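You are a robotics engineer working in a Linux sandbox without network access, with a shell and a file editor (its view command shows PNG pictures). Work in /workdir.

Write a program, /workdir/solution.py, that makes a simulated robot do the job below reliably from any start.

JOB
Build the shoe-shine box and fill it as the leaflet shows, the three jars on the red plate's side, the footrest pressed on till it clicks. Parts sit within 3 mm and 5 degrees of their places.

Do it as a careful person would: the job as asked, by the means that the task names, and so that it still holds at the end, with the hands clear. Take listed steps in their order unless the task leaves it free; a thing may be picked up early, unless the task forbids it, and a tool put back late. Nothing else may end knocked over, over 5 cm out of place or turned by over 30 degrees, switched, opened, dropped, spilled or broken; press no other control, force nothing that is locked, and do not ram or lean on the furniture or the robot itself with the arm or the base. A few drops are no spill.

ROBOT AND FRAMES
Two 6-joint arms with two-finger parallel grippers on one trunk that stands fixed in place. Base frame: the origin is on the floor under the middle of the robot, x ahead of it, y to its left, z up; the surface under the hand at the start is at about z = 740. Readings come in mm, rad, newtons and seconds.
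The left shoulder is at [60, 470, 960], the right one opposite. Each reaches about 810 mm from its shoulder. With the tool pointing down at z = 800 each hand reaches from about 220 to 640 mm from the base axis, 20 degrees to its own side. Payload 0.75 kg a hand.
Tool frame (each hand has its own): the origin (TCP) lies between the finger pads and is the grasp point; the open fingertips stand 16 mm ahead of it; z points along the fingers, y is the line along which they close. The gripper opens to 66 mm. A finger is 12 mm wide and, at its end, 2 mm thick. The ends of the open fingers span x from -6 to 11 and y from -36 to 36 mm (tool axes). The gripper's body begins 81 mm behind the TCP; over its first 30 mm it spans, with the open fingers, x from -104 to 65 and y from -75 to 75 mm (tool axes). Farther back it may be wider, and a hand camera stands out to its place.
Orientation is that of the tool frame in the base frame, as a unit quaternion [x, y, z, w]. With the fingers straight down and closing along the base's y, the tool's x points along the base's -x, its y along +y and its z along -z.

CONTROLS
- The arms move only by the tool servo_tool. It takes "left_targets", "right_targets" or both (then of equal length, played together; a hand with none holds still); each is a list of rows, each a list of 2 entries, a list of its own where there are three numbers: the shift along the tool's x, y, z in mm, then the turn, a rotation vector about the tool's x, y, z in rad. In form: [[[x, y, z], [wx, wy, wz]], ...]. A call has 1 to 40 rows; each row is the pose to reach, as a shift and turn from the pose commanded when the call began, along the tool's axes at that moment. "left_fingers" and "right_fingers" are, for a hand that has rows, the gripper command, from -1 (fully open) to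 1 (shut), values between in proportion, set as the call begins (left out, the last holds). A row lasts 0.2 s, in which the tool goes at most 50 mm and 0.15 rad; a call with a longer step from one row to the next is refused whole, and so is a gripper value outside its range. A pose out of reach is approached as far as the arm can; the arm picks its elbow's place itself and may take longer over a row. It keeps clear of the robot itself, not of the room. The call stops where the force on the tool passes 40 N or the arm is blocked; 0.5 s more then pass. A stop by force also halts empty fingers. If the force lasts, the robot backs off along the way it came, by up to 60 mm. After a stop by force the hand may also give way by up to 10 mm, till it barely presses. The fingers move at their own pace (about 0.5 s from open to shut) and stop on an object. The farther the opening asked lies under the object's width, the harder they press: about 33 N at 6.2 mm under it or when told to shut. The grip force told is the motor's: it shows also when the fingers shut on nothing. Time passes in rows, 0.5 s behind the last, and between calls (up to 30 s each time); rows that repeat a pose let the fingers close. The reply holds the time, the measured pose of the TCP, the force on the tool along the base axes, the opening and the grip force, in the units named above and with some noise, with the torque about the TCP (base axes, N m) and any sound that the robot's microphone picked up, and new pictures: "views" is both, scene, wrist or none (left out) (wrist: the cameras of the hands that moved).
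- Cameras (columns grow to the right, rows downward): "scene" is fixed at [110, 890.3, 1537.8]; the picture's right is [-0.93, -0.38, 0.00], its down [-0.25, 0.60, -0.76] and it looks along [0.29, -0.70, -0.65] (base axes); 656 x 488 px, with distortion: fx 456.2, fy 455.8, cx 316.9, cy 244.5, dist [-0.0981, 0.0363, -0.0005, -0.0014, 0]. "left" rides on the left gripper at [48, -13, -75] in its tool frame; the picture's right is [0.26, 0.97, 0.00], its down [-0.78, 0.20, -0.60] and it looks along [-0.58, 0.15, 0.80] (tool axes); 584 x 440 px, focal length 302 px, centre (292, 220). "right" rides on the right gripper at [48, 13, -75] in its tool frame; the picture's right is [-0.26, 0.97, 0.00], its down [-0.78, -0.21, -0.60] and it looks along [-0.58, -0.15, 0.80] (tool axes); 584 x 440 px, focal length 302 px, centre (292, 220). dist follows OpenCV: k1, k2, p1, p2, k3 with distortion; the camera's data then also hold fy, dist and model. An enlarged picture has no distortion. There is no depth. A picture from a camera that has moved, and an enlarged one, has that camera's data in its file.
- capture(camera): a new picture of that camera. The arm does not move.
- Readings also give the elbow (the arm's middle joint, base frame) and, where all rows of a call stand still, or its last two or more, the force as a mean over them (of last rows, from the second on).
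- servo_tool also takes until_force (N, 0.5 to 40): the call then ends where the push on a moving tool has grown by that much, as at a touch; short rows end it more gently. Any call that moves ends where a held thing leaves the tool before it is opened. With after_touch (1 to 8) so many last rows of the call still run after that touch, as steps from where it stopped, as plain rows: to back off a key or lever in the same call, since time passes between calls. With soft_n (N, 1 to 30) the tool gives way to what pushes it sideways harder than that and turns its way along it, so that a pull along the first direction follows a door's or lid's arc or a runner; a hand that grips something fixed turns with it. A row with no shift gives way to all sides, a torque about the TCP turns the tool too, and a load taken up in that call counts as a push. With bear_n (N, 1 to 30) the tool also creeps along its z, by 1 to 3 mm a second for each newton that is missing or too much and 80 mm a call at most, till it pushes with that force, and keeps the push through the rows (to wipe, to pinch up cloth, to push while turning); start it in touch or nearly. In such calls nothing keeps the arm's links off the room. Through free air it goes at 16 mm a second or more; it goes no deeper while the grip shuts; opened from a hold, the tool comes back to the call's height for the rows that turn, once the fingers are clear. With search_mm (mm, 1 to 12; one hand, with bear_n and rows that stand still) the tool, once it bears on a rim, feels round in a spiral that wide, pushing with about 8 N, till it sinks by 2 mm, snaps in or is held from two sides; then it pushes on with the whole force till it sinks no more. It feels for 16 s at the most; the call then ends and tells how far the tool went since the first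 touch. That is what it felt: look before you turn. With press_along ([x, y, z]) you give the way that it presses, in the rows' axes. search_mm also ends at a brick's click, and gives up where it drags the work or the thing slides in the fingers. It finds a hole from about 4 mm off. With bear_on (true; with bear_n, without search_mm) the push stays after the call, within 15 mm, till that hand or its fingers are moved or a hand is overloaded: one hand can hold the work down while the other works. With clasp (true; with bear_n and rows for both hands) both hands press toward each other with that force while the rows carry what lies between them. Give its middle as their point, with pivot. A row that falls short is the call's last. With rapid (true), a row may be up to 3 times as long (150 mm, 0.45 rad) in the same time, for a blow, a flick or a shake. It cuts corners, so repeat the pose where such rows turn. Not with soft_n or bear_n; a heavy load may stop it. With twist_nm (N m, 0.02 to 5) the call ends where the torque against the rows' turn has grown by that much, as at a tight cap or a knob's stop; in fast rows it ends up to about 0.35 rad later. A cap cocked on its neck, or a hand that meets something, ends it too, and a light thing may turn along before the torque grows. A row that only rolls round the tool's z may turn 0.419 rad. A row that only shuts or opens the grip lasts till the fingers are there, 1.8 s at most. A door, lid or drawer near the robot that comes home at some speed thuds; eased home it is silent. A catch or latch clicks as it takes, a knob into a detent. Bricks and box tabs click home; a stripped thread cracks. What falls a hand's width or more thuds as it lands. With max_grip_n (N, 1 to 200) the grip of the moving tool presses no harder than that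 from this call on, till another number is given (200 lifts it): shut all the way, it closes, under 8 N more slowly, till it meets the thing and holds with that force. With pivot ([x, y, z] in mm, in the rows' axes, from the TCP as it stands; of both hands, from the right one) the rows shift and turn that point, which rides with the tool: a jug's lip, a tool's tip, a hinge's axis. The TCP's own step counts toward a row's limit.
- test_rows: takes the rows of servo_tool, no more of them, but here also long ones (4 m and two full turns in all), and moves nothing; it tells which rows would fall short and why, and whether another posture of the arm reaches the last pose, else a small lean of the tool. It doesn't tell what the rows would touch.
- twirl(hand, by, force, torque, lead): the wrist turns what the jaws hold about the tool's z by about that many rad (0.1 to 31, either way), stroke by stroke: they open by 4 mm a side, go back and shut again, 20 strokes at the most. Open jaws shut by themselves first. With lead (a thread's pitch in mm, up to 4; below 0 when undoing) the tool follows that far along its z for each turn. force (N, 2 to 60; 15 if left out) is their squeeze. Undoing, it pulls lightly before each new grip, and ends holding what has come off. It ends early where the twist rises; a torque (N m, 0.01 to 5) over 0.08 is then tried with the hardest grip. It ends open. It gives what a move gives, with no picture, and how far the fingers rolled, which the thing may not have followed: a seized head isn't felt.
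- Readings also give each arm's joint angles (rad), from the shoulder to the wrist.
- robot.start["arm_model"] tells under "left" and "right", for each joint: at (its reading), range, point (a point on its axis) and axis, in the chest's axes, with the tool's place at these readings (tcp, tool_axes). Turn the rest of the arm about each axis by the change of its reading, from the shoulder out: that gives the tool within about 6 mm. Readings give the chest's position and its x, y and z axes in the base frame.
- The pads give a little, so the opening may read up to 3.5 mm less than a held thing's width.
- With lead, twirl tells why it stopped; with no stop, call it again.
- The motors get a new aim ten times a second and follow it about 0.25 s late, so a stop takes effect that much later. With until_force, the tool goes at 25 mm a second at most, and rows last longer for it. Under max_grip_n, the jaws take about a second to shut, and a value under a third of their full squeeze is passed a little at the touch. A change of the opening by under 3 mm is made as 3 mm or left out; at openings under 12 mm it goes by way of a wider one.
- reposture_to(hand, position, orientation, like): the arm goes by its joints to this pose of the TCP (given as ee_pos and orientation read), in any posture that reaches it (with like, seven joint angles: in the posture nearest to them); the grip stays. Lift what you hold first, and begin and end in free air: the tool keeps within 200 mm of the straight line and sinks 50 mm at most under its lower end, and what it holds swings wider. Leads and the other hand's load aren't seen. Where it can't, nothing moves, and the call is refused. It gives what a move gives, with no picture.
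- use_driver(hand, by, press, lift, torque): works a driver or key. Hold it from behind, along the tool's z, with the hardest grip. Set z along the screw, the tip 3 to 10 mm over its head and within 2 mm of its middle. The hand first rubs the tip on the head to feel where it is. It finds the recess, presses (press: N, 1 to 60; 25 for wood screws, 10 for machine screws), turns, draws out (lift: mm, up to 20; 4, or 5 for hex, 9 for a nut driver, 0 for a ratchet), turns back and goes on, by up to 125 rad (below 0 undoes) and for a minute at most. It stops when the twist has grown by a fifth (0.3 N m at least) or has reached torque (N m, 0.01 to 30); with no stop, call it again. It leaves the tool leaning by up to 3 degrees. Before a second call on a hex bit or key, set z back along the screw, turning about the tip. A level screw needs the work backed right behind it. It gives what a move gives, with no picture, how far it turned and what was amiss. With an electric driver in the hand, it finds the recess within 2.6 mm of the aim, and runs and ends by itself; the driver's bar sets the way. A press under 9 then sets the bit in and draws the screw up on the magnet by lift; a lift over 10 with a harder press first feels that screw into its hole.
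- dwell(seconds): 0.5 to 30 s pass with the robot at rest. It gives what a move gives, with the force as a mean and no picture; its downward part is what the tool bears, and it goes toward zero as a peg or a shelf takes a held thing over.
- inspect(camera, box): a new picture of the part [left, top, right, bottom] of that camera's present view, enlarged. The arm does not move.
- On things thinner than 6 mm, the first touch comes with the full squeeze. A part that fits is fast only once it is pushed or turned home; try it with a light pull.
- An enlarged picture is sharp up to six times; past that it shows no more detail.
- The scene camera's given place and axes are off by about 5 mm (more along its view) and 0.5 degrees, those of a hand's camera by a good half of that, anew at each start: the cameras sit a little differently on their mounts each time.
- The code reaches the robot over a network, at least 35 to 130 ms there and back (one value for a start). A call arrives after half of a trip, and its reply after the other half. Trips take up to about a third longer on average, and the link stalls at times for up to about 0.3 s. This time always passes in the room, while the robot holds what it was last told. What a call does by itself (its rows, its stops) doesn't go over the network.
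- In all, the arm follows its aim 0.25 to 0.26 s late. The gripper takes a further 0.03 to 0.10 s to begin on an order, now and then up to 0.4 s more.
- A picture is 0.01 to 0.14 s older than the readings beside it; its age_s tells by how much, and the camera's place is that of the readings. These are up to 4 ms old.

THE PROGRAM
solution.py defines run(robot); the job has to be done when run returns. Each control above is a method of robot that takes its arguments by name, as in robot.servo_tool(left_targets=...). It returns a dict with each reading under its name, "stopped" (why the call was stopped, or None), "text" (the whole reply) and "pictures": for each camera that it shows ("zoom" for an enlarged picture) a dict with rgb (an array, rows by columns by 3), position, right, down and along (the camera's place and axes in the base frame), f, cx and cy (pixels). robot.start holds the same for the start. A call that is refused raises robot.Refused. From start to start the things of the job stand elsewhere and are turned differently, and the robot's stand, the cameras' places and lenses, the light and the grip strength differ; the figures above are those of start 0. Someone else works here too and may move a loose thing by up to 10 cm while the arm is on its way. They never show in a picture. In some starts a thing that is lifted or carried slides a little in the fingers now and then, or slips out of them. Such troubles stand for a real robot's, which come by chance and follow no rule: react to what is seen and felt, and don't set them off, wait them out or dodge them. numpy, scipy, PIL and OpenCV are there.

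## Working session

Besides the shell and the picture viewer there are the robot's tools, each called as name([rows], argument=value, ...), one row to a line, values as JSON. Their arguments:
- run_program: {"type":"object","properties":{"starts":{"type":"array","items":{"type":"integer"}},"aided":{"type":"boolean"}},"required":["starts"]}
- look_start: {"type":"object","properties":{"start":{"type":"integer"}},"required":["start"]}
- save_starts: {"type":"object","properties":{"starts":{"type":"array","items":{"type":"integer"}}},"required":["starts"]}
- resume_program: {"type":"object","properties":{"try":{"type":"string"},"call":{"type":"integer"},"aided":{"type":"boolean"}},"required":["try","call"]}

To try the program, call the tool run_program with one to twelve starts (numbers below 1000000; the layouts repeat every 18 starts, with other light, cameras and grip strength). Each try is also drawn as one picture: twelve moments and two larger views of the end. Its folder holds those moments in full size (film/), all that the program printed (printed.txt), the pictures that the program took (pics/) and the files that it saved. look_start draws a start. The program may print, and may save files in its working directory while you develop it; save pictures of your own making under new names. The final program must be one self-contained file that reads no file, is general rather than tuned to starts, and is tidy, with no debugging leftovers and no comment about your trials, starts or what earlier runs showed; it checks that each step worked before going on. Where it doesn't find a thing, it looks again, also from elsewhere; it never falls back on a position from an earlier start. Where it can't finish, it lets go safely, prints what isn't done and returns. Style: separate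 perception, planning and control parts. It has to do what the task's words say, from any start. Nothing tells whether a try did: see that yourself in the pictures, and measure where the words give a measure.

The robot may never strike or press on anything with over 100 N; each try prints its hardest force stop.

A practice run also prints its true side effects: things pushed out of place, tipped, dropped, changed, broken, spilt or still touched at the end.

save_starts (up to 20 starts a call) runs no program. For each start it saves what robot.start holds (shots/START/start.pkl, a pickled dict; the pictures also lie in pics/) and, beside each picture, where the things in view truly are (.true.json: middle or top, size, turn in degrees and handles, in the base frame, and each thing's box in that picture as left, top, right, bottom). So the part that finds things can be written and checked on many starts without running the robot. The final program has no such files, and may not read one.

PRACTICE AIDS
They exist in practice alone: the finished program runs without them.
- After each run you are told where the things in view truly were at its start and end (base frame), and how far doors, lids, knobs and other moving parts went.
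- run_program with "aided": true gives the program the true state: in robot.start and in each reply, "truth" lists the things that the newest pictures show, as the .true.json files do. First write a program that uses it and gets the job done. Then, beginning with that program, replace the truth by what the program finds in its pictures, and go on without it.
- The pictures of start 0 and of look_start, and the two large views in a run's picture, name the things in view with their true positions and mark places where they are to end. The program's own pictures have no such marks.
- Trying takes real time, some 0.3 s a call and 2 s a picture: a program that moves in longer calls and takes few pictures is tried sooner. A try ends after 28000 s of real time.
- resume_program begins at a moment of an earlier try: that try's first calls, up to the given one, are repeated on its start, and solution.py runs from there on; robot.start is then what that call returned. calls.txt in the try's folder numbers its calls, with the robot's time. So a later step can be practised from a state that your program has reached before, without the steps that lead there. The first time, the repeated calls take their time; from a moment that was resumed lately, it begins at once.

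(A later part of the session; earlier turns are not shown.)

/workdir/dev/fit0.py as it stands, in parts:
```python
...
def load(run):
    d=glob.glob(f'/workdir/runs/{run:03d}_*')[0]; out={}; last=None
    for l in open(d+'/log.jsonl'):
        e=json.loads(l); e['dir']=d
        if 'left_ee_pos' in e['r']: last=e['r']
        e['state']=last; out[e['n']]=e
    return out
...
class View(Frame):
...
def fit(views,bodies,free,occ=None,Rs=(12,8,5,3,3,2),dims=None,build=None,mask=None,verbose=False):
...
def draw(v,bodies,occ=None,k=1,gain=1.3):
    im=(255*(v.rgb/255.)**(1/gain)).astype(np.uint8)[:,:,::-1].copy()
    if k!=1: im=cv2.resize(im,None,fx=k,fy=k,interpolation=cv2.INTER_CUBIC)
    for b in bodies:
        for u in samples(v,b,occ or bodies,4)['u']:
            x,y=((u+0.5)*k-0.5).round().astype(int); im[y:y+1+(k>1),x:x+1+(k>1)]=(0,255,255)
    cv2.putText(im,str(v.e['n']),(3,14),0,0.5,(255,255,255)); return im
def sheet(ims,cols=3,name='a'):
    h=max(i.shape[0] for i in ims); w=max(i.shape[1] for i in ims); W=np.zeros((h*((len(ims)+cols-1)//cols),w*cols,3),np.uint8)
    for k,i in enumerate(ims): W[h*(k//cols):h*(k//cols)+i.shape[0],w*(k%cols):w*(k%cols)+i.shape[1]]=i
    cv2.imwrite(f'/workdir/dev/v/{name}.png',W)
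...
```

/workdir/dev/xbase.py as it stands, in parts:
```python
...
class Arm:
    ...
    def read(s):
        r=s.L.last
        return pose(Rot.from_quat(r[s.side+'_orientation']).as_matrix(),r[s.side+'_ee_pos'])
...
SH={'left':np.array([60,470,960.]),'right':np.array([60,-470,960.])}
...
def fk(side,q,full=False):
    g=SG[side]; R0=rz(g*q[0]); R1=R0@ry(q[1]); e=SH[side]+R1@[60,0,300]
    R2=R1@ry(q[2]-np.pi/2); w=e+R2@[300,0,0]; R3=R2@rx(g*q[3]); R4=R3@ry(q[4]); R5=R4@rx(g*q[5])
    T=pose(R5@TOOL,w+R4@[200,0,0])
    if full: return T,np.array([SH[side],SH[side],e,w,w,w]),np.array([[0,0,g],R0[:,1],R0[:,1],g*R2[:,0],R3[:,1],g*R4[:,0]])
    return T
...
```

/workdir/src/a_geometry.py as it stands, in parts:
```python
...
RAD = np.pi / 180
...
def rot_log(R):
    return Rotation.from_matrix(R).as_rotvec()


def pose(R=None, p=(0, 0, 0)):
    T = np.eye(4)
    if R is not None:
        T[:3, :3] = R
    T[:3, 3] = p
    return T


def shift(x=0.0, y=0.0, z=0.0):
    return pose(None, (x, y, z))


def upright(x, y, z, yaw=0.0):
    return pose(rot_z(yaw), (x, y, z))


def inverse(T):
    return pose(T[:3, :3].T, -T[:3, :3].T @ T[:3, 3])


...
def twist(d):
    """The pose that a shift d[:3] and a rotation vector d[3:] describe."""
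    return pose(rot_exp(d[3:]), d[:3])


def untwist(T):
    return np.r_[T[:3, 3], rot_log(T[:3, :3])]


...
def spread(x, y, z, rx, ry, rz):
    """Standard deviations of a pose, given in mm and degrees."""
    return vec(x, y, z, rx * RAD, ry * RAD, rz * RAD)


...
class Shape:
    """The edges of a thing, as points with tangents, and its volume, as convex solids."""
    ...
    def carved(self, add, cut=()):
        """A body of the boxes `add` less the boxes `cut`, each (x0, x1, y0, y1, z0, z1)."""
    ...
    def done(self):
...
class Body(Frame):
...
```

```bash
cd /workdir; cat > dev/c1.py <<'E'
exec(open('/workdir/dev/fit0.py').read())
L=load(6)
prev=None
for n,e in L.items():
    if e['call']=='servo_tool' and 36<n<132:
        r=e['r']; print(n,r['left_ee_pos'],r['left_joint angles'],r['left_ft_force'],r['left_wrist_torque'])
def floor(d):
    x,y,h=d['hx'],d['hy'],d['h']
    return Shape().carved([(-d['L'],d['L'],-d['W'],d['W'],-20,0)],[(a*x-h,a*x+h,b*y-h,b*y+h,-d['dep'],0) for a in(-1,1) for b in(-1,1)]).done()
d=dict(L=145,W=98.5,hx=124,hy=78,h=8,dep=12)
B=Body(floor(d),upright(455,80,760,-90*RAD))
V=[View(e) for e in L.values() if e['call']=='capture']
sheet([draw(v,[B]) for v in V[0:16:3]+V[-16::3]],4)
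E
python3 dev/c1.py | cut -c1-140; sed -n '20,78p' runs/006_start17/printed.txt | cut -c1-150 | awk '{print}' | head -3
```

```text
37 [361.3, 182.8, 895.2] [0.759, 0.3, 0.0, 1.733, 0.005, 1.098, -0.026] [-5.2, 4.9, -0.6] [-0.15, -0.08, 0.01]
38 [362.1, 182.9, 894.4] [0.757, 0.304, 0.0, 1.731, 0.005, 1.098, -0.026] [-5.9, 5.1, -0.8] [-0.11, 0.0, 0.06]
40 [363.4, 183.1, 893.2] [0.756, 0.309, 0.0, 1.728, 0.005, 1.098, -0.03] [-5.8, 5.9, 0.2] [-0.04, 0.05, -0.02]
41 [365.1, 183.5, 893.5] [0.75, 0.311, 0.0, 1.724, 0.005, 1.098, -0.033] [-5.4, 4.5, -0.3] [-0.09, 0.0, 0.03]
43 [367.3, 183.2, 893.5] [0.749, 0.314, 0.0, 1.719, 0.005, 1.098, -0.037] [-5.0, 5.6, -0.5] [-0.16, -0.14, 0.04]
44 [369.9, 183.0, 894.4] [0.745, 0.319, 0.0, 1.709, 0.005, 1.103, -0.04] [-5.4, 5.3, 0.1] [-0.12, -0.12, -0.03]
46 [370.1, 183.0, 894.4] [0.744, 0.319, 0.0, 1.707, 0.005, 1.103, -0.04] [-1.8, 1.0, 0.6] [-0.05, -0.06, 0.03]
47 [369.1, 182.4, 894.0] [0.747, 0.319, 0.0, 1.709, 0.005, 1.103, -0.037] [2.3, -0.7, 2.0] [0.11, 0.2, -0.02]
49 [366.6, 183.4, 892.4] [0.749, 0.319, 0.0, 1.716, 0.005, 1.103, -0.035] [4.1, -2.9, 1.6] [0.11, 0.18, -0.02]
50 [364.8, 184.1, 890.1] [0.75, 0.319, 0.0, 1.723, 0.005, 1.1, -0.033] [3.7, -4.3, 0.1] [0.12, 0.19, -0.01]
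52 [362.3, 184.4, 888.2] [0.754, 0.319, 0.0, 1.73, 0.005, 1.098, -0.03] [4.8, -4.3, -0.5] [0.11, 0.12, -0.02]
53 [360.0, 185.0, 886.0] [0.757, 0.319, 0.0, 1.74, 0.005, 1.093, -0.028] [5.9, -5.0, 0.9] [0.14, 0.15, -0.01]
55 [358.6, 184.9, 885.1] [0.761, 0.319, 0.0, 1.744, 0.005, 1.091, -0.024] [5.8, -5.2, -1.2] [0.1, 0.14, 0.01]
56 [356.3, 185.4, 883.1] [0.763, 0.318, 0.0, 1.751, 0.005, 1.089, -0.021] [6.7, -4.6, -0.2] [0.11, 0.18, -0.01]
58 [355.1, 184.5, 882.7] [0.766, 0.318, 0.0, 1.752, 0.005, 1.086, -0.019] [5.8, -5.7, -1.2] [0.14, 0.23, 0.05]
59 [352.4, 185.0, 882.0] [0.77, 0.314, 0.0, 1.761, 0.005, 1.084, -0.014] [6.7, -6.5, -1.6] [0.15, 0.14, -0.01]
61 [349.8, 185.1, 881.5] [0.775, 0.309, 0.0, 1.772, 0.005, 1.079, -0.01] [7.4, -6.6, -1.3] [0.15, 0.21, 0.0]
62 [348.5, 185.3, 881.1] [0.777, 0.305, 0.0, 1.777, 0.005, 1.075, -0.007] [7.2, -5.6, -0.8] [0.11, 0.15, 0.04]
64 [356.5, 185.0, 886.9] [0.764, 0.305, 0.0, 1.756, 0.005, 1.082, -0.021] [-3.5, 2.8, -2.2] [-0.19, -0.15, 0.03]
66 [357.5, 186.2, 887.3] [0.759, 0.305, 0.0, 1.756, 0.005, 1.084, -0.024] [-1.1, -0.3, -1.4] [-0.12, -0.12, 0.08]
68 [358.0, 186.7, 887.2] [0.757, 0.305, 0.0, 1.756, 0.005, 1.084, -0.028] [2.6, -2.5, -1.2] [-0.09, -0.04, 0.03]
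70 [358.2, 188.3, 886.8] [0.754, 0.305, 0.0, 1.758, 0.005, 1.084, -0.03] [4.8, -4.3, 0.8] [0.12, 0.09, 0.04]
72 [357.9, 191.6, 884.7] [0.749, 0.304, 0.0, 1.766, 0.005, 1.082, -0.035] [6.2, -5.5, -1.1] [0.13, 0.17, 0.03]
74 [357.4, 192.6, 883.9] [0.747, 0.304, 0.0, 1.77, 0.005, 1.082, -0.037] [4.8, -6.2, -0.4] [0.11, 0.16, 0.02]
76 [358.0, 195.2, 882.6] [0.744, 0.304, 0.0, 1.777, 0.005, 1.077, -0.042] [5.5, -5.9, -1.6] [0.15, 0.15, 0.04]
78 [358.1, 195.2, 882.7] [0.742, 0.304, 0.0, 1.777, 0.005, 1.077, -0.042] [3.7, -3.4, -1.4] [0.02, 0.01, 0.0]
80 [358.0, 195.0, 882.8] [0.744, 0.302, 0.0, 1.777, 0.005, 1.077, -0.042] [1.0, -0.5, -3.0] [-0.03, -0.03, 0.0]
82 [357.4, 192.6, 883.7] [0.749, 0.302, 0.0, 1.773, 0.005, 1.077, -0.037] [-0.9, 1.4, -3.3] [-0.11, -0.1, 0.02]
84 [357.4, 190.6, 885.3] [0.752, 0.302, 0.0, 1.768, 0.005, 1.079, -0.033] [-2.8, 3.3, -3.3] [-0.18, -0.14, -0.01]
86 [357.8, 188.6, 887.2] [0.756, 0.302, 0.0, 1.761, 0.005, 1.082, -0.03] [-2.4, 3.3, -1.8] [-0.18, -0.16, -0.02]
88 [358.4, 186.2, 889.1] [0.757, 0.302, 0.0, 1.752, 0.005, 1.086, -0.026] [-3.7, 4.7, -1.8] [-0.17, -0.17, 0.01]
90 [358.9, 183.2, 891.1] [0.763, 0.302, 0.0, 1.745, 0.005, 1.087, -0.021] [-4.4, 5.0, -1.6] [-0.18, -0.15, -0.03]
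92 [358.8, 180.7, 892.7] [0.766, 0.302, 0.0, 1.738, 0.005, 1.091, -0.017] [-4.5, 5.4, -0.7] [-0.18, -0.14, -0.05]
94 [359.2, 178.9, 893.0] [0.77, 0.307, 0.0, 1.731, 0.005, 1.091, -0.014] [-4.8, 6.7, -0.9] [-0.17, -0.18, -0.01]
96 [358.6, 176.1, 894.0] [0.777, 0.309, 0.0, 1.724, 0.005, 1.096, -0.009] [-5.7, 6.4, 0.3] [-0.19, -0.11, 0.0]
98 [358.5, 174.5, 894.2] [0.778, 0.312, 0.0, 1.719, 0.005, 1.098, -0.005] [-5.1, 5.9, -0.5] [-0.19, -0.12, -0.04]
100 [358.5, 172.6, 893.4] [0.782, 0.318, 0.0, 1.714, 0.005, 1.098, -0.003] [-5.7, 5.6, -0.8] [-0.18, -0.1, -0.02]
102 [357.6, 182.5, 886.3] [0.766, 0.316, 0.0, 1.74, 0.005, 1.093, -0.017] [4.1, -4.8, 0.6] [0.18, 0.17, 0.02]
104 [358.0, 183.1, 886.8] [0.764, 0.316, 0.0, 1.74, 0.005, 1.093, -0.019] [2.2, -3.2, -2.0] [-0.13, -0.07, 0.04]
105 [357.1, 183.8, 886.8] [0.764, 0.316, 0.0, 1.74, 0.005, 1.098, -0.021] [-1.1, 0.2, -3.9] [-0.16, -0.16, 0.02]
107 [357.2, 185.0, 887.2] [0.763, 0.316, 0.0, 1.74, 0.005, 1.103, -0.023] [-0.7, -0.7, -4.3] [-0.16, -0.13, 0.05]
108 [357.5, 184.6, 888.8] [0.763, 0.316, 0.0, 1.735, 0.005, 1.112, -0.023] [-1.1, 0.2, -4.7] [-0.17, -0.16, 0.05]
110 [357.3, 184.9, 889.3] [0.763, 0.314, 0.0, 1.733, 0.005, 1.114, -0.023] [1.8, -2.1, -4.3] [-0.14, -0.15, 0.01]
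111 [356.7, 185.3, 891.5] [0.763, 0.309, 0.0, 1.733, 0.005, 1.121, -0.023] [0.6, -1.1, -4.4] [-0.16, -0.17, 0.02]
113 [356.9, 185.2, 891.9] [0.763, 0.309, 0.0, 1.733, 0.005, 1.121, -0.023] [1.3, -0.7, -3.1] [0.02, 0.06, 0.01]
114 [357.5, 184.9, 891.9] [0.763, 0.309, 0.0, 1.733, 0.005, 1.117, -0.023] [2.2, -1.2, -1.5] [0.15, 0.19, 0.0]
116 [358.4, 184.5, 892.1] [0.761, 0.309, 0.0, 1.733, 0.005, 1.112, -0.023] [1.1, -1.7, -0.9] [0.12, 0.17, 0.03]
117 [359.4, 183.4, 892.1] [0.761, 0.309, 0.0, 1.733, 0.005, 1.105, -0.023] [3.9, -4.1, 0.7] [0.12, 0.17, -0.01]
119 [360.0, 183.4, 891.6] [0.761, 0.309, 0.0, 1.735, 0.003, 1.098, -0.023] [3.8, -4.6, 1.2] [0.13, 0.19, 0.02]
120 [360.0, 183.3, 890.6] [0.761, 0.309, 0.0, 1.738, 0.003, 1.094, -0.023] [2.7, -3.1, 2.0] [0.16, 0.16, 0.0]
122 [360.2, 182.9, 889.8] [0.761, 0.309, 0.0, 1.742, 0.003, 1.086, -0.023] [3.2, -2.7, 1.6] [0.16, 0.23, 0.05]
123 [360.6, 182.6, 889.5] [0.761, 0.309, 0.0, 1.742, 0.003, 1.082, -0.023] [2.4, -1.1, 2.7] [0.15, 0.19, -0.02]
125 [360.6, 182.6, 888.6] [0.761, 0.309, 0.0, 1.745, 0.003, 1.075, -0.023] [1.2, -1.7, 2.3] [0.14, 0.17, 0.0]
126 [361.1, 182.3, 887.9] [0.761, 0.309, 0.0, 1.747, 0.003, 1.07, -0.023] [1.4, -0.8, 3.1] [0.13, 0.13, 0.02]
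128 [361.1, 182.4, 886.4] [0.761, 0.309, 0.0, 1.752, 0.003, 1.063, -0.023] [0.6, -0.4, 2.9] [0.14, 0.17, 0.0]
129 [361.0, 182.2, 884.1] [0.761, 0.314, 0.0, 1.754, 0.003, 1.056, -0.023] [0.6, -0.5, 3.6] [0.16, 0.17, -0.01]
131 [356.9, 186.1, 884.3] [0.761, 0.314, 0.0, 1.754, 0.003, 1.084, -0.023] [-2.6, 2.2, -3.7] [-0.15, -0.13, -0.01]
38 left t 40.8 stop None cmd [363.2 184.  890. ] err [-1.1 -1.1  4.4] [ 0.25 -0.6  -0.23] F [-5.9, 5.1, -0.8] gap 66.0
40 left t 41.9 stop None cmd [365.2 184.  890. ] err [-1.8 -0.9  3.2] [ 0.29 -0.49 -0.23] F [-5.8, 5.9, 0.2] gap 66.0
41 left t 42.8 stop None cmd [367.2 184.  890. ] err [-2.1 -0.5  3.5] [ 0.25 -0.6  -0.23] F [-5.4, 4.5, -0.3] gap 66.0
```

View /workdir/dev/v/a.png

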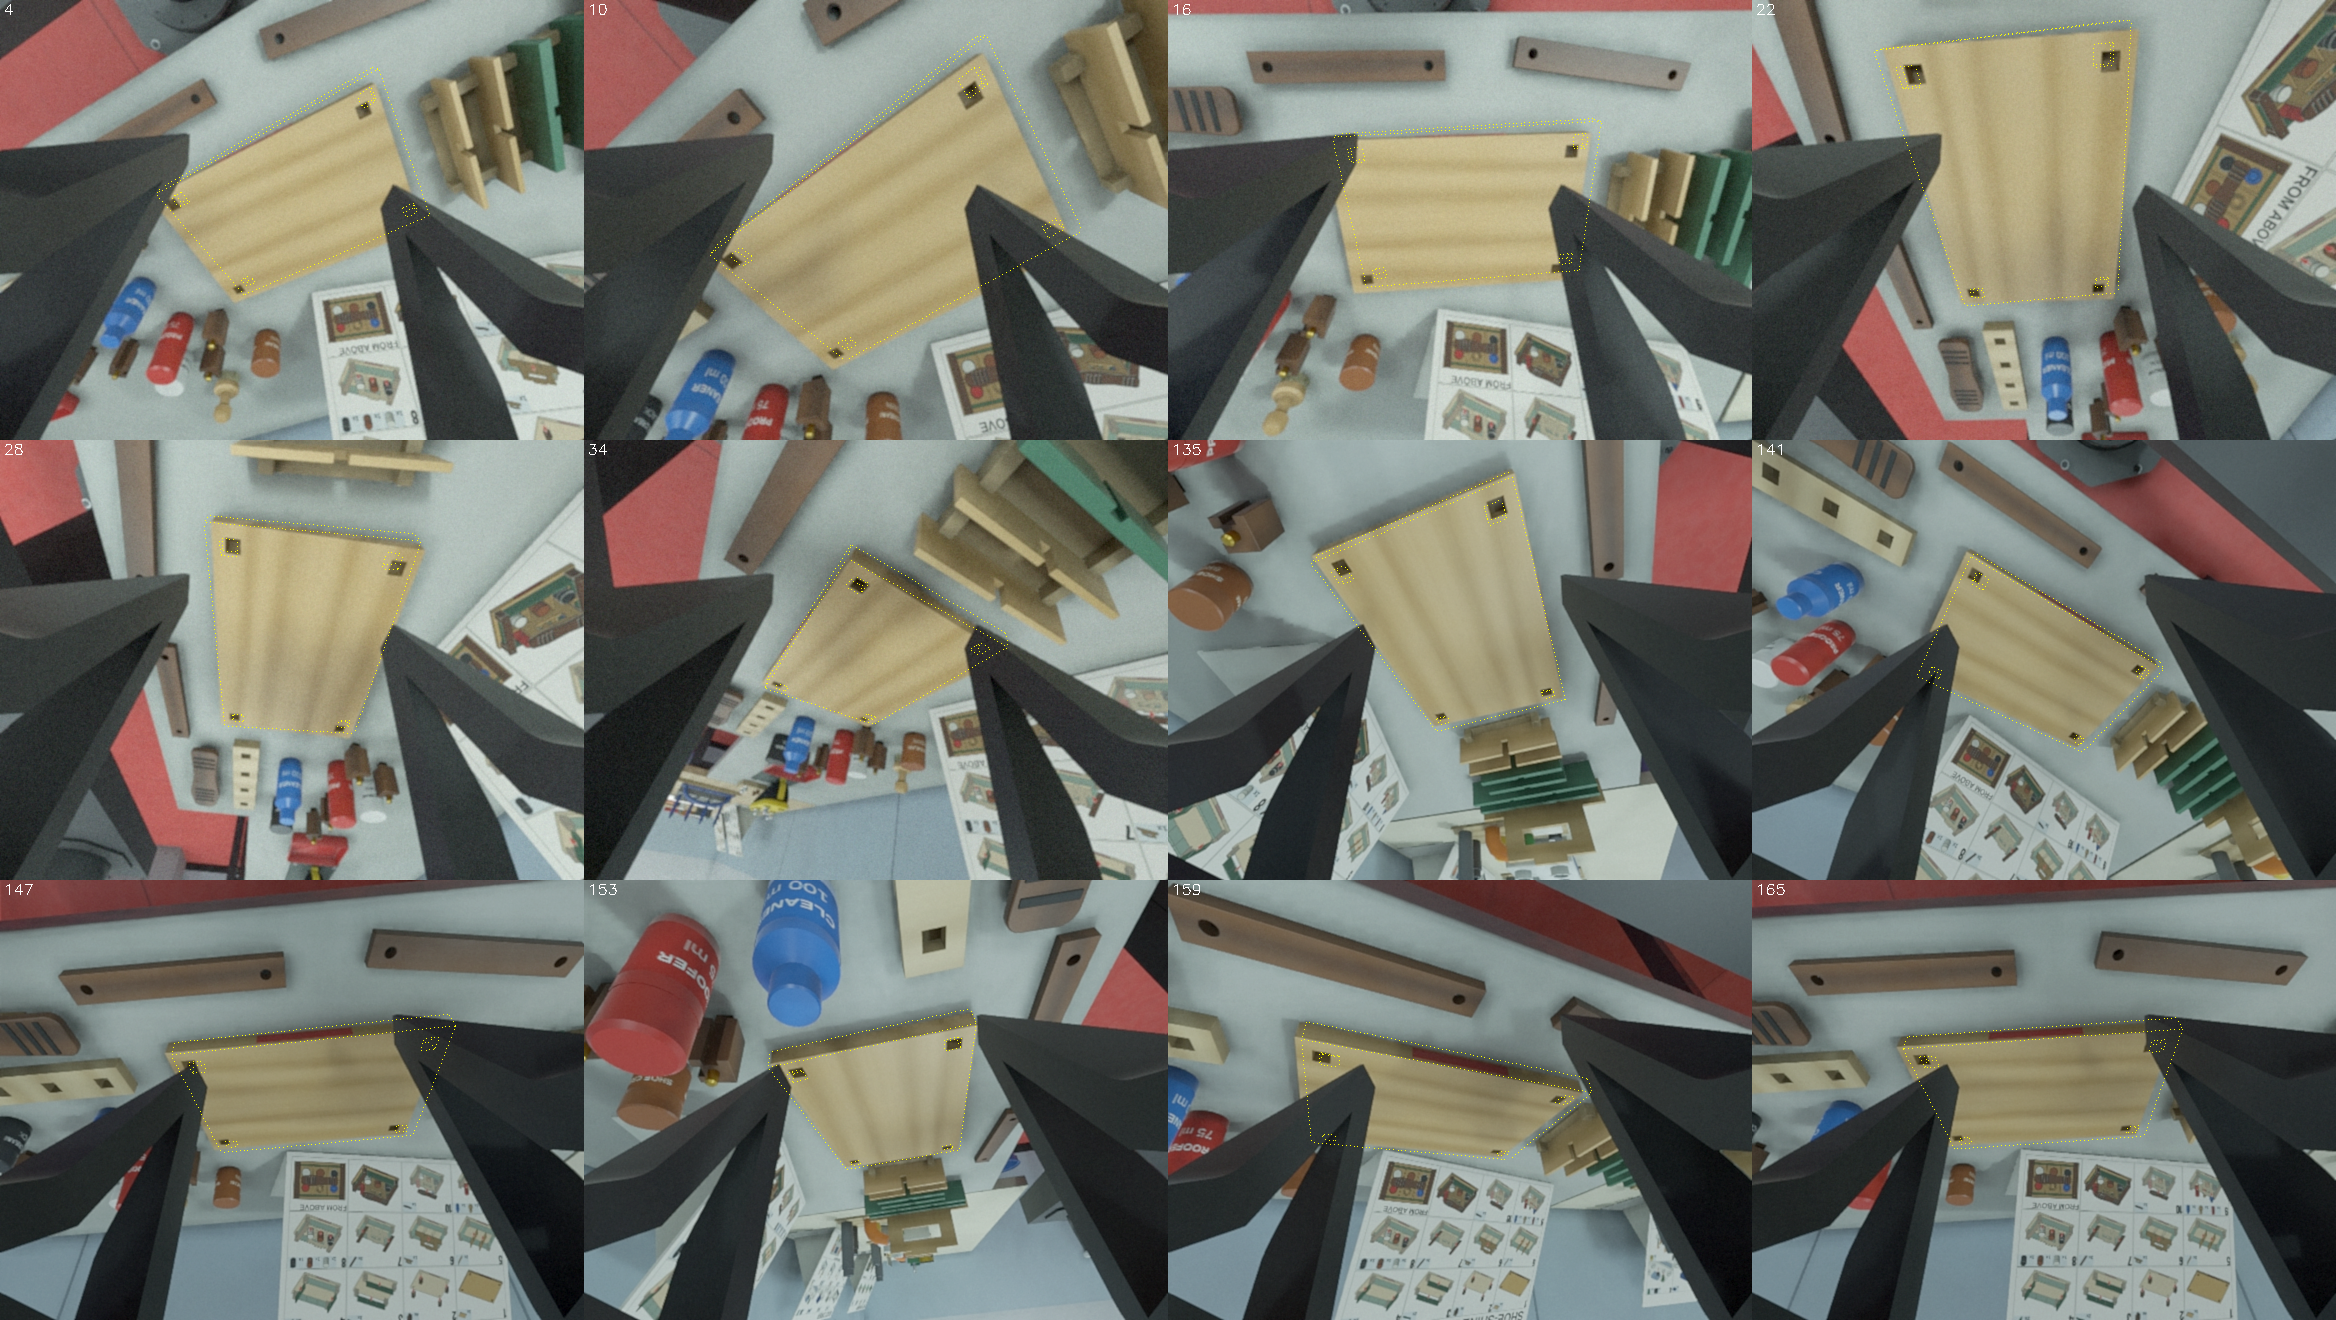

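```bash
cd /workdir; cat > dev/c2.py <<'E'
exec(open('/workdir/dev/fit0.py').read())
L=load(6)
def build(d):
    d={**D,**d}; x,y,h=d['hx'],d['hy'],d['h']
    B.shape=Shape().carved([(-145,145,-d['W'],d['W'],-d['T'],0)],[(a*x-h,a*x+h,b*y-h,b*y+h,-d['dep'],0) for a in(-1,1) for b in(-1,1)]).done()
D=dict(W=98.3,T=20,hx=126,hy=79.5,h=7.5,dep=12)
B=Body(None,upright(455,80,760,-90*RAD)); build(D)
V=[View(e) for e in L.values() if e['call']=='capture']
last=None
for v in V:
    if v.e['n']>37 and v.e['n']<132: v.T=v.T@inverse(last.T0)@last.T
    q=fit([v],[B],{v:spread(10,10,10,3,3,3)},Rs=(25,16,10,6,4,3,2),mask=notfinger); last=v; v.q=q
G=[v for v in V if v.q[0]>0.6 and not 37<v.e['n']<132]
d=dict(D); fit(G,[B],{v:spread(10,10,10,3,3,3) for v in G},Rs=(3,3,2,2),dims=d,build=build,mask=notfinger,verbose=True)
out=[]
for v in V:
    q=fit([v],[B],{v:spread(10,10,10,3,3,3)},Rs=(3,2,2),mask=notfinger)
    side=list(v.e['r']['pics'])[0]; s=v.e['state']; Tt=pose(Rotation.from_quat(s[side+'_orientation']).as_matrix(),s[side+'_ee_pos'])
    Tr=v.T@inverse(v.T0)@Tt
    out.append((v.e['n'],side,v.T0,v.T,Tt,np.delete(s[side+'_joint angles'],2),q[0],s[side+'_ft_force'],s[side+'_wrist_torque']))
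    if v.e['n']<104 or v.e['n']>132: print(v.e['n'],side[0],'%.2f %.2f'%q[:2],'tcp',(Tr[:3,3]-Tt[:3,3]).round(1),'rot(world)',(rot_log(Tr[:3,:3]@Tt[:3,:3].T)/RAD).round(2),'q',out[-1][5].round(2))
pickle.dump(out,open('/workdir/dev/cal6.pkl','wb'))
sheet([draw(v,[B],k=2) for v in (V[2],V[7],V[20],V[-4])],2)
E
time python3 dev/c2.py
```

```text
3 7800 0.92 0.28
3 7693 0.94 0.28
2 7676 0.94 0.28
2 7683 0.94 0.28
{'W': (97.84, 0.08), 'T': (16.86, 0.1), 'hx': (125.03, 0.06), 'hy': (77.93, 0.08), 'h': (7.11, 0.04), 'dep': (11.57, 0.24)}
4 l 0.93 0.23 tcp [ 2.3  5.2 -0.7] rot(world) [0.36 2.1  2.14] q [0.9  0.3  1.3  0.02 1.63 0.14]
6 l 0.95 0.25 tcp [1.8 6.6 0.1] rot(world) [0.35 1.66 1.84] q [ 0.83  0.78  0.59 -0.05  2.08 -0.18]
8 l 0.84 0.30 tcp [ 8.7 -8.3 10.7] rot(world) [0.87 4.03 2.16] q [1.03 0.56 0.98 0.07 1.68 0.92]
10 l 0.97 0.22 tcp [ 1.5  5.1 -0.7] rot(world) [0.35 1.95 2.39] q [ 0.87  0.46  1.41  0.    1.42 -0.04]
12 l 0.98 0.29 tcp [ 1.9  4.  -0.3] rot(world) [0.4  2.42 2.65] q [ 1.   -0.13  2.1  -0.05  1.01  0.28]
14 l 0.95 0.28 tcp [1.7 5.8 1.3] rot(world) [0.55 2.23 1.39] q [0.88 0.87 0.47 0.29 1.9  1.26]
16 l 0.91 0.26 tcp [2.4 4.8 0.2] rot(world) [0.77 1.96 1.78] q [0.94 0.7  0.69 0.12 1.92 0.67]
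18 l 0.97 0.31 tcp [ 1.3 -1.1 -2.3] rot(world) [-0.85  2.33  1.95] q [ 0.32 -0.09  2.29  0.48  0.82 -1.37]
20 l 0.98 0.23 tcp [ 1.   1.2 -2.2] rot(world) [-0.4   2.17  2.15] q [ 0.4   0.26  1.71  0.19  1.13 -1.38]
22 l 0.94 0.36 tcp [ 1.6  4.  -2.1] rot(world) [-0.1   1.82  2.24] q [ 0.62  0.57  1.11 -0.06  1.48 -1.3 ]
24 l 0.98 0.38 tcp [2.5 4.4 0.2] rot(world) [0.45 2.11 2.1 ] q [ 0.78  0.26  1.3  -0.05  1.71 -0.43]
26 l 0.92 0.34 tcp [ 0.6  0.7 -2.8] rot(world) [-0.47  2.29  2.1 ] q [ 0.45 -0.04  2.07  0.26  0.98 -1.1 ]
28 l 0.97 0.27 tcp [ 1.4  2.5 -2.4] rot(world) [-0.26  2.08  2.14] q [ 0.49  0.26  1.53  0.06  1.33 -1.27]
30 l 0.96 0.23 tcp [2.4 3.6 0.1] rot(world) [0.32 2.44 2.49] q [ 0.87  0.28  1.62 -0.    1.2   0.31]
32 l 0.95 0.27 tcp [ 1.5  5.1 -1.7] rot(world) [0.18 1.85 2.36] q [ 0.84  0.35  1.5  -0.02  1.35 -0.29]
34 l 0.96 0.30 tcp [ 0.6 -1.1 -3.6] rot(world) [-0.92  2.17  2.04] q [ 0.3  -0.11  2.24  0.38  0.87 -1.2 ]
36 l 0.94 0.24 tcp [ 1.4  4.  -0.9] rot(world) [0.15 2.27 2.53] q [ 0.76  0.3   1.74  0.    1.1  -0.03]
39 l 0.93 0.24 tcp [ 1.7  4.  -1.2] rot(world) [0.15 2.24 2.51] q [ 0.76  0.3   1.73  0.    1.1  -0.03]
42 l 0.92 0.22 tcp [ 1.5  3.6 -0.9] rot(world) [0.14 2.29 2.51] q [ 0.75  0.31  1.72  0.    1.1  -0.03]
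45 l 0.94 0.25 tcp [ 1.5  3.9 -0.9] rot(world) [0.14 2.21 2.54] q [ 0.74  0.32  1.71  0.    1.1  -0.04]
48 l 0.94 0.23 tcp [ 1.3  3.9 -1.4] rot(world) [0.1  2.2  2.49] q [ 0.75  0.32  1.71  0.    1.1  -0.04]
51 l 0.94 0.24 tcp [ 1.5  4.1 -1.1] rot(world) [0.13 2.18 2.52] q [ 0.75  0.32  1.72  0.    1.1  -0.03]
54 l 0.94 0.27 tcp [ 1.6  4.1 -0.6] rot(world) [0.16 2.3  2.56] q [ 0.76  0.32  1.74  0.    1.09 -0.03]
57 l 0.95 0.22 tcp [ 1.3  4.1 -0.8] rot(world) [0.23 2.21 2.54] q [ 0.76  0.32  1.75  0.    1.09 -0.02]
60 l 0.94 0.23 tcp [ 1.3  4.1 -1.1] rot(world) [0.16 2.19 2.57] q [ 0.77  0.31  1.76  0.    1.08 -0.01]
63 l 0.94 0.25 tcp [ 1.3  4.2 -0.9] rot(world) [0.21 2.21 2.61] q [ 0.78  0.3   1.78  0.    1.08 -0.01]
65 l 0.95 0.25 tcp [ 1.3  4.  -1.1] rot(world) [0.16 2.24 2.53] q [ 0.76  0.3   1.76  0.    1.08 -0.02]
67 l 0.93 0.23 tcp [ 1.6  4.2 -0.9] rot(world) [0.14 2.21 2.54] q [ 0.76  0.3   1.76  0.    1.08 -0.02]
69 l 0.93 0.24 tcp [ 1.4  4.  -1.1] rot(world) [0.14 2.19 2.57] q [ 0.76  0.3   1.76  0.    1.08 -0.03]
71 l 0.94 0.25 tcp [ 1.1  3.9 -1. ] rot(world) [0.16 2.18 2.53] q [ 0.75  0.3   1.76  0.    1.08 -0.03]
73 l 0.94 0.25 tcp [ 1.3  4.2 -1.1] rot(world) [0.12 2.2  2.54] q [ 0.75  0.3   1.77  0.    1.08 -0.04]
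75 l 0.92 0.25 tcp [ 1.5  4.  -1. ] rot(world) [0.15 2.24 2.56] q [ 0.75  0.3   1.77  0.    1.08 -0.04]
77 l 0.93 0.28 tcp [ 1.2  4.  -1.4] rot(world) [0.13 2.16 2.58] q [ 0.74  0.3   1.78  0.    1.08 -0.04]
79 l 0.95 0.26 tcp [ 1.3  4.  -1.1] rot(world) [0.15 2.21 2.55] q [ 0.74  0.3   1.78  0.    1.08 -0.04]
81 l 0.93 0.25 tcp [ 1.3  4.1 -1.3] rot(world) [0.13 2.18 2.54] q [ 0.74  0.3   1.78  0.    1.08 -0.04]
83 l 0.93 0.26 tcp [ 1.4  4.1 -1.1] rot(world) [0.15 2.24 2.55] q [ 0.75  0.3   1.77  0.    1.08 -0.04]
85 l 0.96 0.26 tcp [ 1.3  4.2 -1.5] rot(world) [0.14 2.15 2.55] q [ 0.75  0.3   1.77  0.    1.08 -0.03]
87 l 0.93 0.23 tcp [ 1.6  4.1 -1. ] rot(world) [0.15 2.28 2.56] q [ 0.76  0.3   1.76  0.    1.08 -0.03]
89 l 0.90 0.24 tcp [ 1.5  3.9 -1. ] rot(world) [0.17 2.26 2.55] q [ 0.76  0.3   1.75  0.    1.09 -0.03]
91 l 0.94 0.21 tcp [ 1.4  4.  -1. ] rot(world) [0.19 2.22 2.54] q [ 0.76  0.3   1.74  0.    1.09 -0.02]
93 l 0.94 0.25 tcp [ 1.6  3.9 -0.8] rot(world) [0.17 2.23 2.51] q [ 0.77  0.3   1.74  0.    1.09 -0.02]
95 l 0.95 0.25 tcp [ 1.6  4.1 -0.8] rot(world) [0.18 2.29 2.55] q [ 0.77  0.31  1.73  0.    1.09 -0.01]
97 l 0.95 0.26 tcp [ 1.5  3.9 -1.1] rot(world) [0.15 2.21 2.54] q [ 0.78  0.31  1.72  0.    1.1  -0.01]
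99 l 0.93 0.27 tcp [ 1.7  4.  -1. ] rot(world) [0.15 2.28 2.54] q [ 0.78  0.31  1.72  0.    1.1  -0.  ]
101 l 0.94 0.25 tcp [ 1.7  4.2 -1.4] rot(world) [0.12 2.15 2.52] q [ 0.78  0.32  1.71  0.    1.1  -0.  ]
103 l 0.93 0.26 tcp [ 1.4  4.1 -1.1] rot(world) [0.15 2.18 2.58] q [ 0.77  0.32  1.74  0.    1.09 -0.02]
135 r 0.98 0.18 tcp [-0.7  0.9  0.1] rot(world) [ 0.51 -1.01  0.96] q [ 0.85  0.55  1.09  0.04  1.44 -0.62]
137 r 0.98 0.20 tcp [-2.   2.5  0.9] rot(world) [ 0.35 -0.79  1.01] q [ 1.15  0.73  0.78 -0.07  1.55  0.65]
139 r 0.82 0.22 tcp [-0.2  1.   0. ] rot(world) [ 0.58 -0.85  1.02] q [ 0.92  0.77  0.78 -0.02  1.6  -0.55]
141 r 0.98 0.24 tcp [-1.4  2.2  0.4] rot(world) [ 0.63 -0.7   0.94] q [1.13 0.79 0.42 0.02 2.03 0.35]
143 r 0.99 0.25 tcp [-2.3  1.9  0.4] rot(world) [ 0.38 -0.73  1.13] q [ 1.26  0.73  0.82 -0.16  1.52  0.99]
145 r 0.80 0.40 tcp [-3.7  2.4  2.8] rot(world) [-1.25 -1.27  0.43] q [ 1.01  0.29  1.6   0.    1.13 -0.06]
147 r 0.97 0.27 tcp [-2.6  2.9  1. ] rot(world) [ 0.26 -0.64  1.16] q [ 1.35  0.71  0.89 -0.22  1.46  1.19]
149 r 0.99 0.21 tcp [-1.9  2.1  0.9] rot(world) [ 0.4  -0.75  0.98] q [ 1.11  0.78  0.86 -0.02  1.5   0.63]
151 r 0.98 0.26 tcp [-0.4  1.   0.1] rot(world) [ 0.37 -1.16  0.75] q [ 0.7   0.53  1.32  0.21  1.17 -0.95]
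153 r 0.96 0.28 tcp [-0.4 -0.  -0.1] rot(world) [ 0.13 -1.27  0.58] q [ 0.48  0.38  1.62  0.39  1.04 -1.33]
155 r 0.97 0.23 tcp [-1.   0.7 -0.1] rot(world) [ 0.49 -1.1   0.97] q [ 0.93  0.36  1.58  0.06  1.   -0.31]
157 r 0.99 0.19 tcp [-2.   1.7  0.8] rot(world) [ 0.37 -0.78  1.11] q [ 1.12  0.69  1.   -0.09  1.35  0.65]
159 r 0.82 0.35 tcp [  6.1  -3.8 -12.4] rot(world) [ 0.69 -1.95  1.93] q [ 1.36  0.46  1.54 -0.34  0.92  0.94]
161 r 0.98 0.24 tcp [-1.5  1.5  0. ] rot(world) [ 0.57 -0.8   1.01] q [ 1.12  0.54  0.92 -0.02  1.67  0.39]
163 r 0.84 0.38 tcp [0.2 1.8 1.5] rot(world) [ 0.43 -0.54  0.99] q [ 0.95  0.67  0.78 -0.03  1.77 -0.31]
165 r 0.98 0.29 tcp [-2.6  2.4  0.4] rot(world) [ 0.3  -0.73  1.2 ] q [ 1.35  0.81  0.69 -0.2   1.56  1.14]
real	0m6.839s
user	0m7.477s
sys	0m0.320s
```

View /workdir/dev/v/a.png

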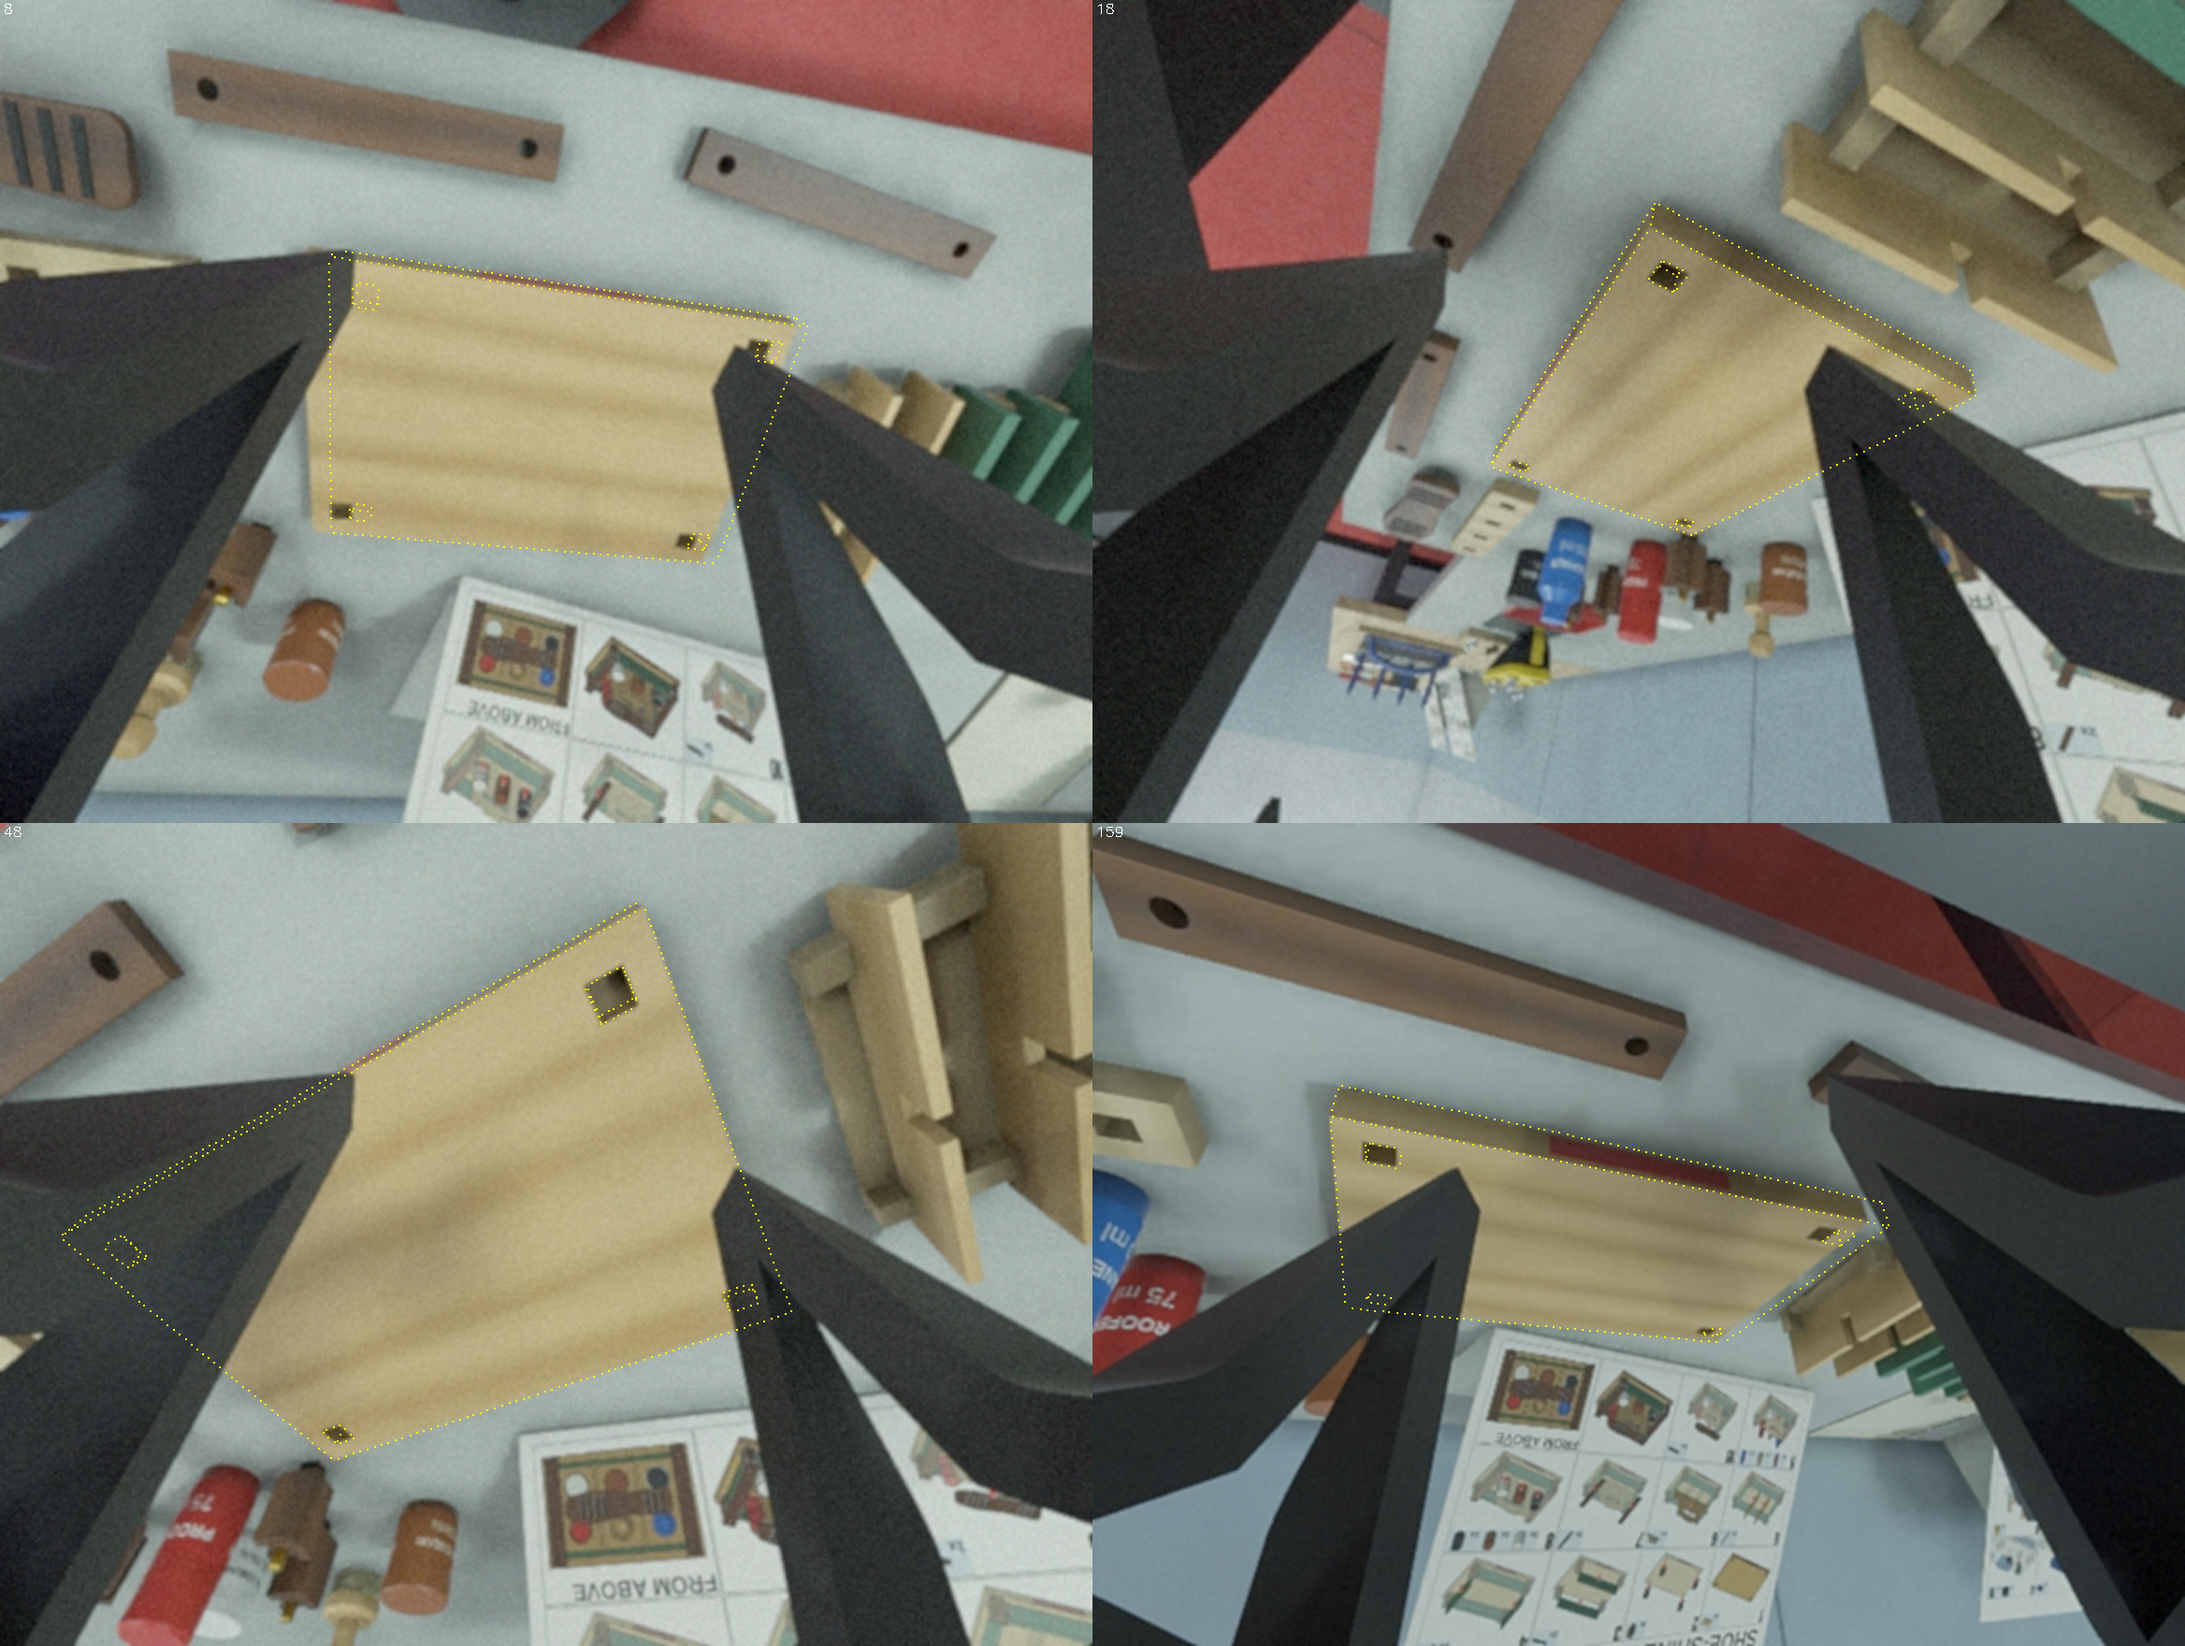

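```bash
cd /workdir; cat > dev/c3.py <<'E'
exec(open('/workdir/dev/xbase.py').read())
exec(open('/workdir/dev/fit0.py').read())
from scipy.optimize import least_squares
out=pickle.load(open('/workdir/dev/cal6.pkl','rb'))
def grav(side,q):
    T,P,A=fk(side,q,True); e,w=P[2],P[3]; m=[(0.8,(P[0]+e)/2,2),(0.8,(e+w)/2,4),(0.8,w+T[:3,2]*90,6)]
    return np.array([sum(A[j]@np.cross(c-P[j],[0,0,-9.81*mm])/1000 for mm,c,k in m if j<k) for j in range(6)])
for side in('left','right'):
  D=[o for o in out if o[1]==side and o[6]>0.88 and not 37<o[0]<132]
  for name,use in [('mount',[1,0,0,0]),('mount+off',[1,1,0,0]),('+sag',[1,1,1,0]),('+base',[1,1,1,1]),('off+base',[1,1,0,1])]:
    def res(x,prior=True):
        r=[]
        for n,_,C0,C,Tt,q,*_ in D:
            g=grav(side,q); M=inverse(Tt)@C0
            Tp=twist(x[18:24]*[1,1,1,0,0,0])@shift(*SH[side])@twist(x[18:24]*[0,0,0,1,1,1])@shift(*-SH[side])@fk(side,q+x[6:12]+x[12:18]*g)@inverse(fk(side,q))@Tt
            e=untwist(inverse(Tp@M@twist(x[:6]))@C); r.append(e/spread(.4,.4,.4,.08,.08,.08))
        s=np.r_[spread(3,3,3,.3,.3,.3)*use[0],np.full(6,.05)*use[1],np.full(6,.01)*use[2],spread(5,5,5,1,1,1)*use[3]]+1e-7
        return np.r_[np.concatenate(r),x/s] if prior else np.array(r)*[.4,.4,.4,.08,.08,.08]
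    x=least_squares(res,np.zeros(24),x_scale='jac').x; r=res(x,False)
    print(side,name,'rms',r.std(0).round(2),'mount',x[:3].round(1),(x[3:6]/RAD).round(2),'off',(x[6:12]/RAD).round(2),'sag',(x[12:18]/RAD).round(2),'base',x[18:21].round(1),(x[21:]/RAD).round(2))
print(grav('left',D[0][5]))
E
python3 dev/c3.py
```

```text
left mount rms [1.79 3.23 0.98 0.95 0.67 0.67] mount [2.9 0.6 0.7] [ 1.22  0.49 -2.44] off [-0.  0.  0.  0.  0.  0.] sag [ 0.  0.  0. -0. -0.  0.] base [ 0.  0. -0.] [-0.  0.  0.]
left mount+off rms [0.98 1.34 1.21 0.14 0.12 0.06] mount [ 1.3 -0.1  1.8] [ 0.28 -0.03 -0.07] off [-0.97  0.45 -0.7   1.34  1.66  1.05] sag [-0. -0. -0. -0.  0.  0.] base [ 0. -0.  0.] [-0.  0.  0.]
left +sag rms [0.98 1.06 1.05 0.13 0.15 0.1 ] mount [ 1.2 -0.   1.5] [ 0.24 -0.   -0.03] off [-0.99  0.92  0.36  1.37  1.66  1.02] sag [ 0.   -0.06 -0.34 -0.01 -0.03  0.  ] base [ 0. -0.  0.] [-0.  0.  0.]
left +base rms [0.52 0.94 0.46 0.13 0.07 0.05] mount [ 1.  -2.1  2.3] [0.22 0.17 0.07] off [-0.68 -0.25  0.15  0.97  1.62  1.32] sag [ 0.    0.01 -0.11  0.55  0.47  0.  ] base [ 2.9 -1.9  0.9] [-0.3   0.55  0.08]
left off+base rms [0.53 0.95 0.49 0.13 0.06 0.06] mount [ 1.  -1.7  1.8] [0.16 0.15 0.05] off [-0.68 -0.31 -0.26  0.92  1.62  1.32] sag [ 0. -0. -0.  0.  0.  0.] base [ 2.7 -1.9  0.5] [-0.15  0.73  0.08]
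right mount rms [0.38 0.67 1.06 0.2  0.44 0.31] mount [ 0.9 -1.6 -1. ] [-0.75  0.61 -0.83] off [ 0. -0. -0. -0. -0. -0.] sag [-0. -0. -0.  0. -0.  0.] base [-0.  0. -0.] [ 0. -0.  0.]
right mount+off rms [0.33 0.26 0.25 0.04 0.04 0.03] mount [ 0.2 -0.8 -0.9] [-0.19 -0.14 -0.13] off [ 0.28 -0.32  0.56 -0.25 -1.03 -0.71] sag [-0. -0.  0. -0. -0. -0.] base [0. 0. 0.] [-0. -0.  0.]
right +sag rms [0.33 0.26 0.24 0.04 0.04 0.03] mount [ 0.2 -0.8 -1. ] [-0.16 -0.15 -0.13] off [ 0.28 -0.25  0.32 -0.26 -1.05 -0.71] sag [ 0.   -0.01  0.07 -0.28 -0.13  0.  ] base [0. 0. 0.] [-0. -0.  0.]
right +base rms [0.31 0.25 0.23 0.04 0.04 0.03] mount [-0.5 -1.2 -0.8] [-0.17 -0.12 -0.1 ] off [ 0.13 -0.33  0.54 -0.22 -1.04 -0.85] sag [ 0.   -0.01  0.04 -0.16 -0.15 -0.  ] base [-1.   1.5  0.1] [-0.03 -0.04  0.02]
right off+base rms [0.3  0.25 0.25 0.04 0.04 0.03] mount [-0.5 -1.4 -0.6] [-0.17 -0.12 -0.1 ] off [ 0.14 -0.38  0.72 -0.23 -1.06 -0.84] sag [ 0. -0.  0. -0. -0. -0.] base [-0.9  1.5  0.2] [ 0.03 -0.07  0.02]
[ 0.     7.639  3.577 -0.028  0.052  0.   ]
```

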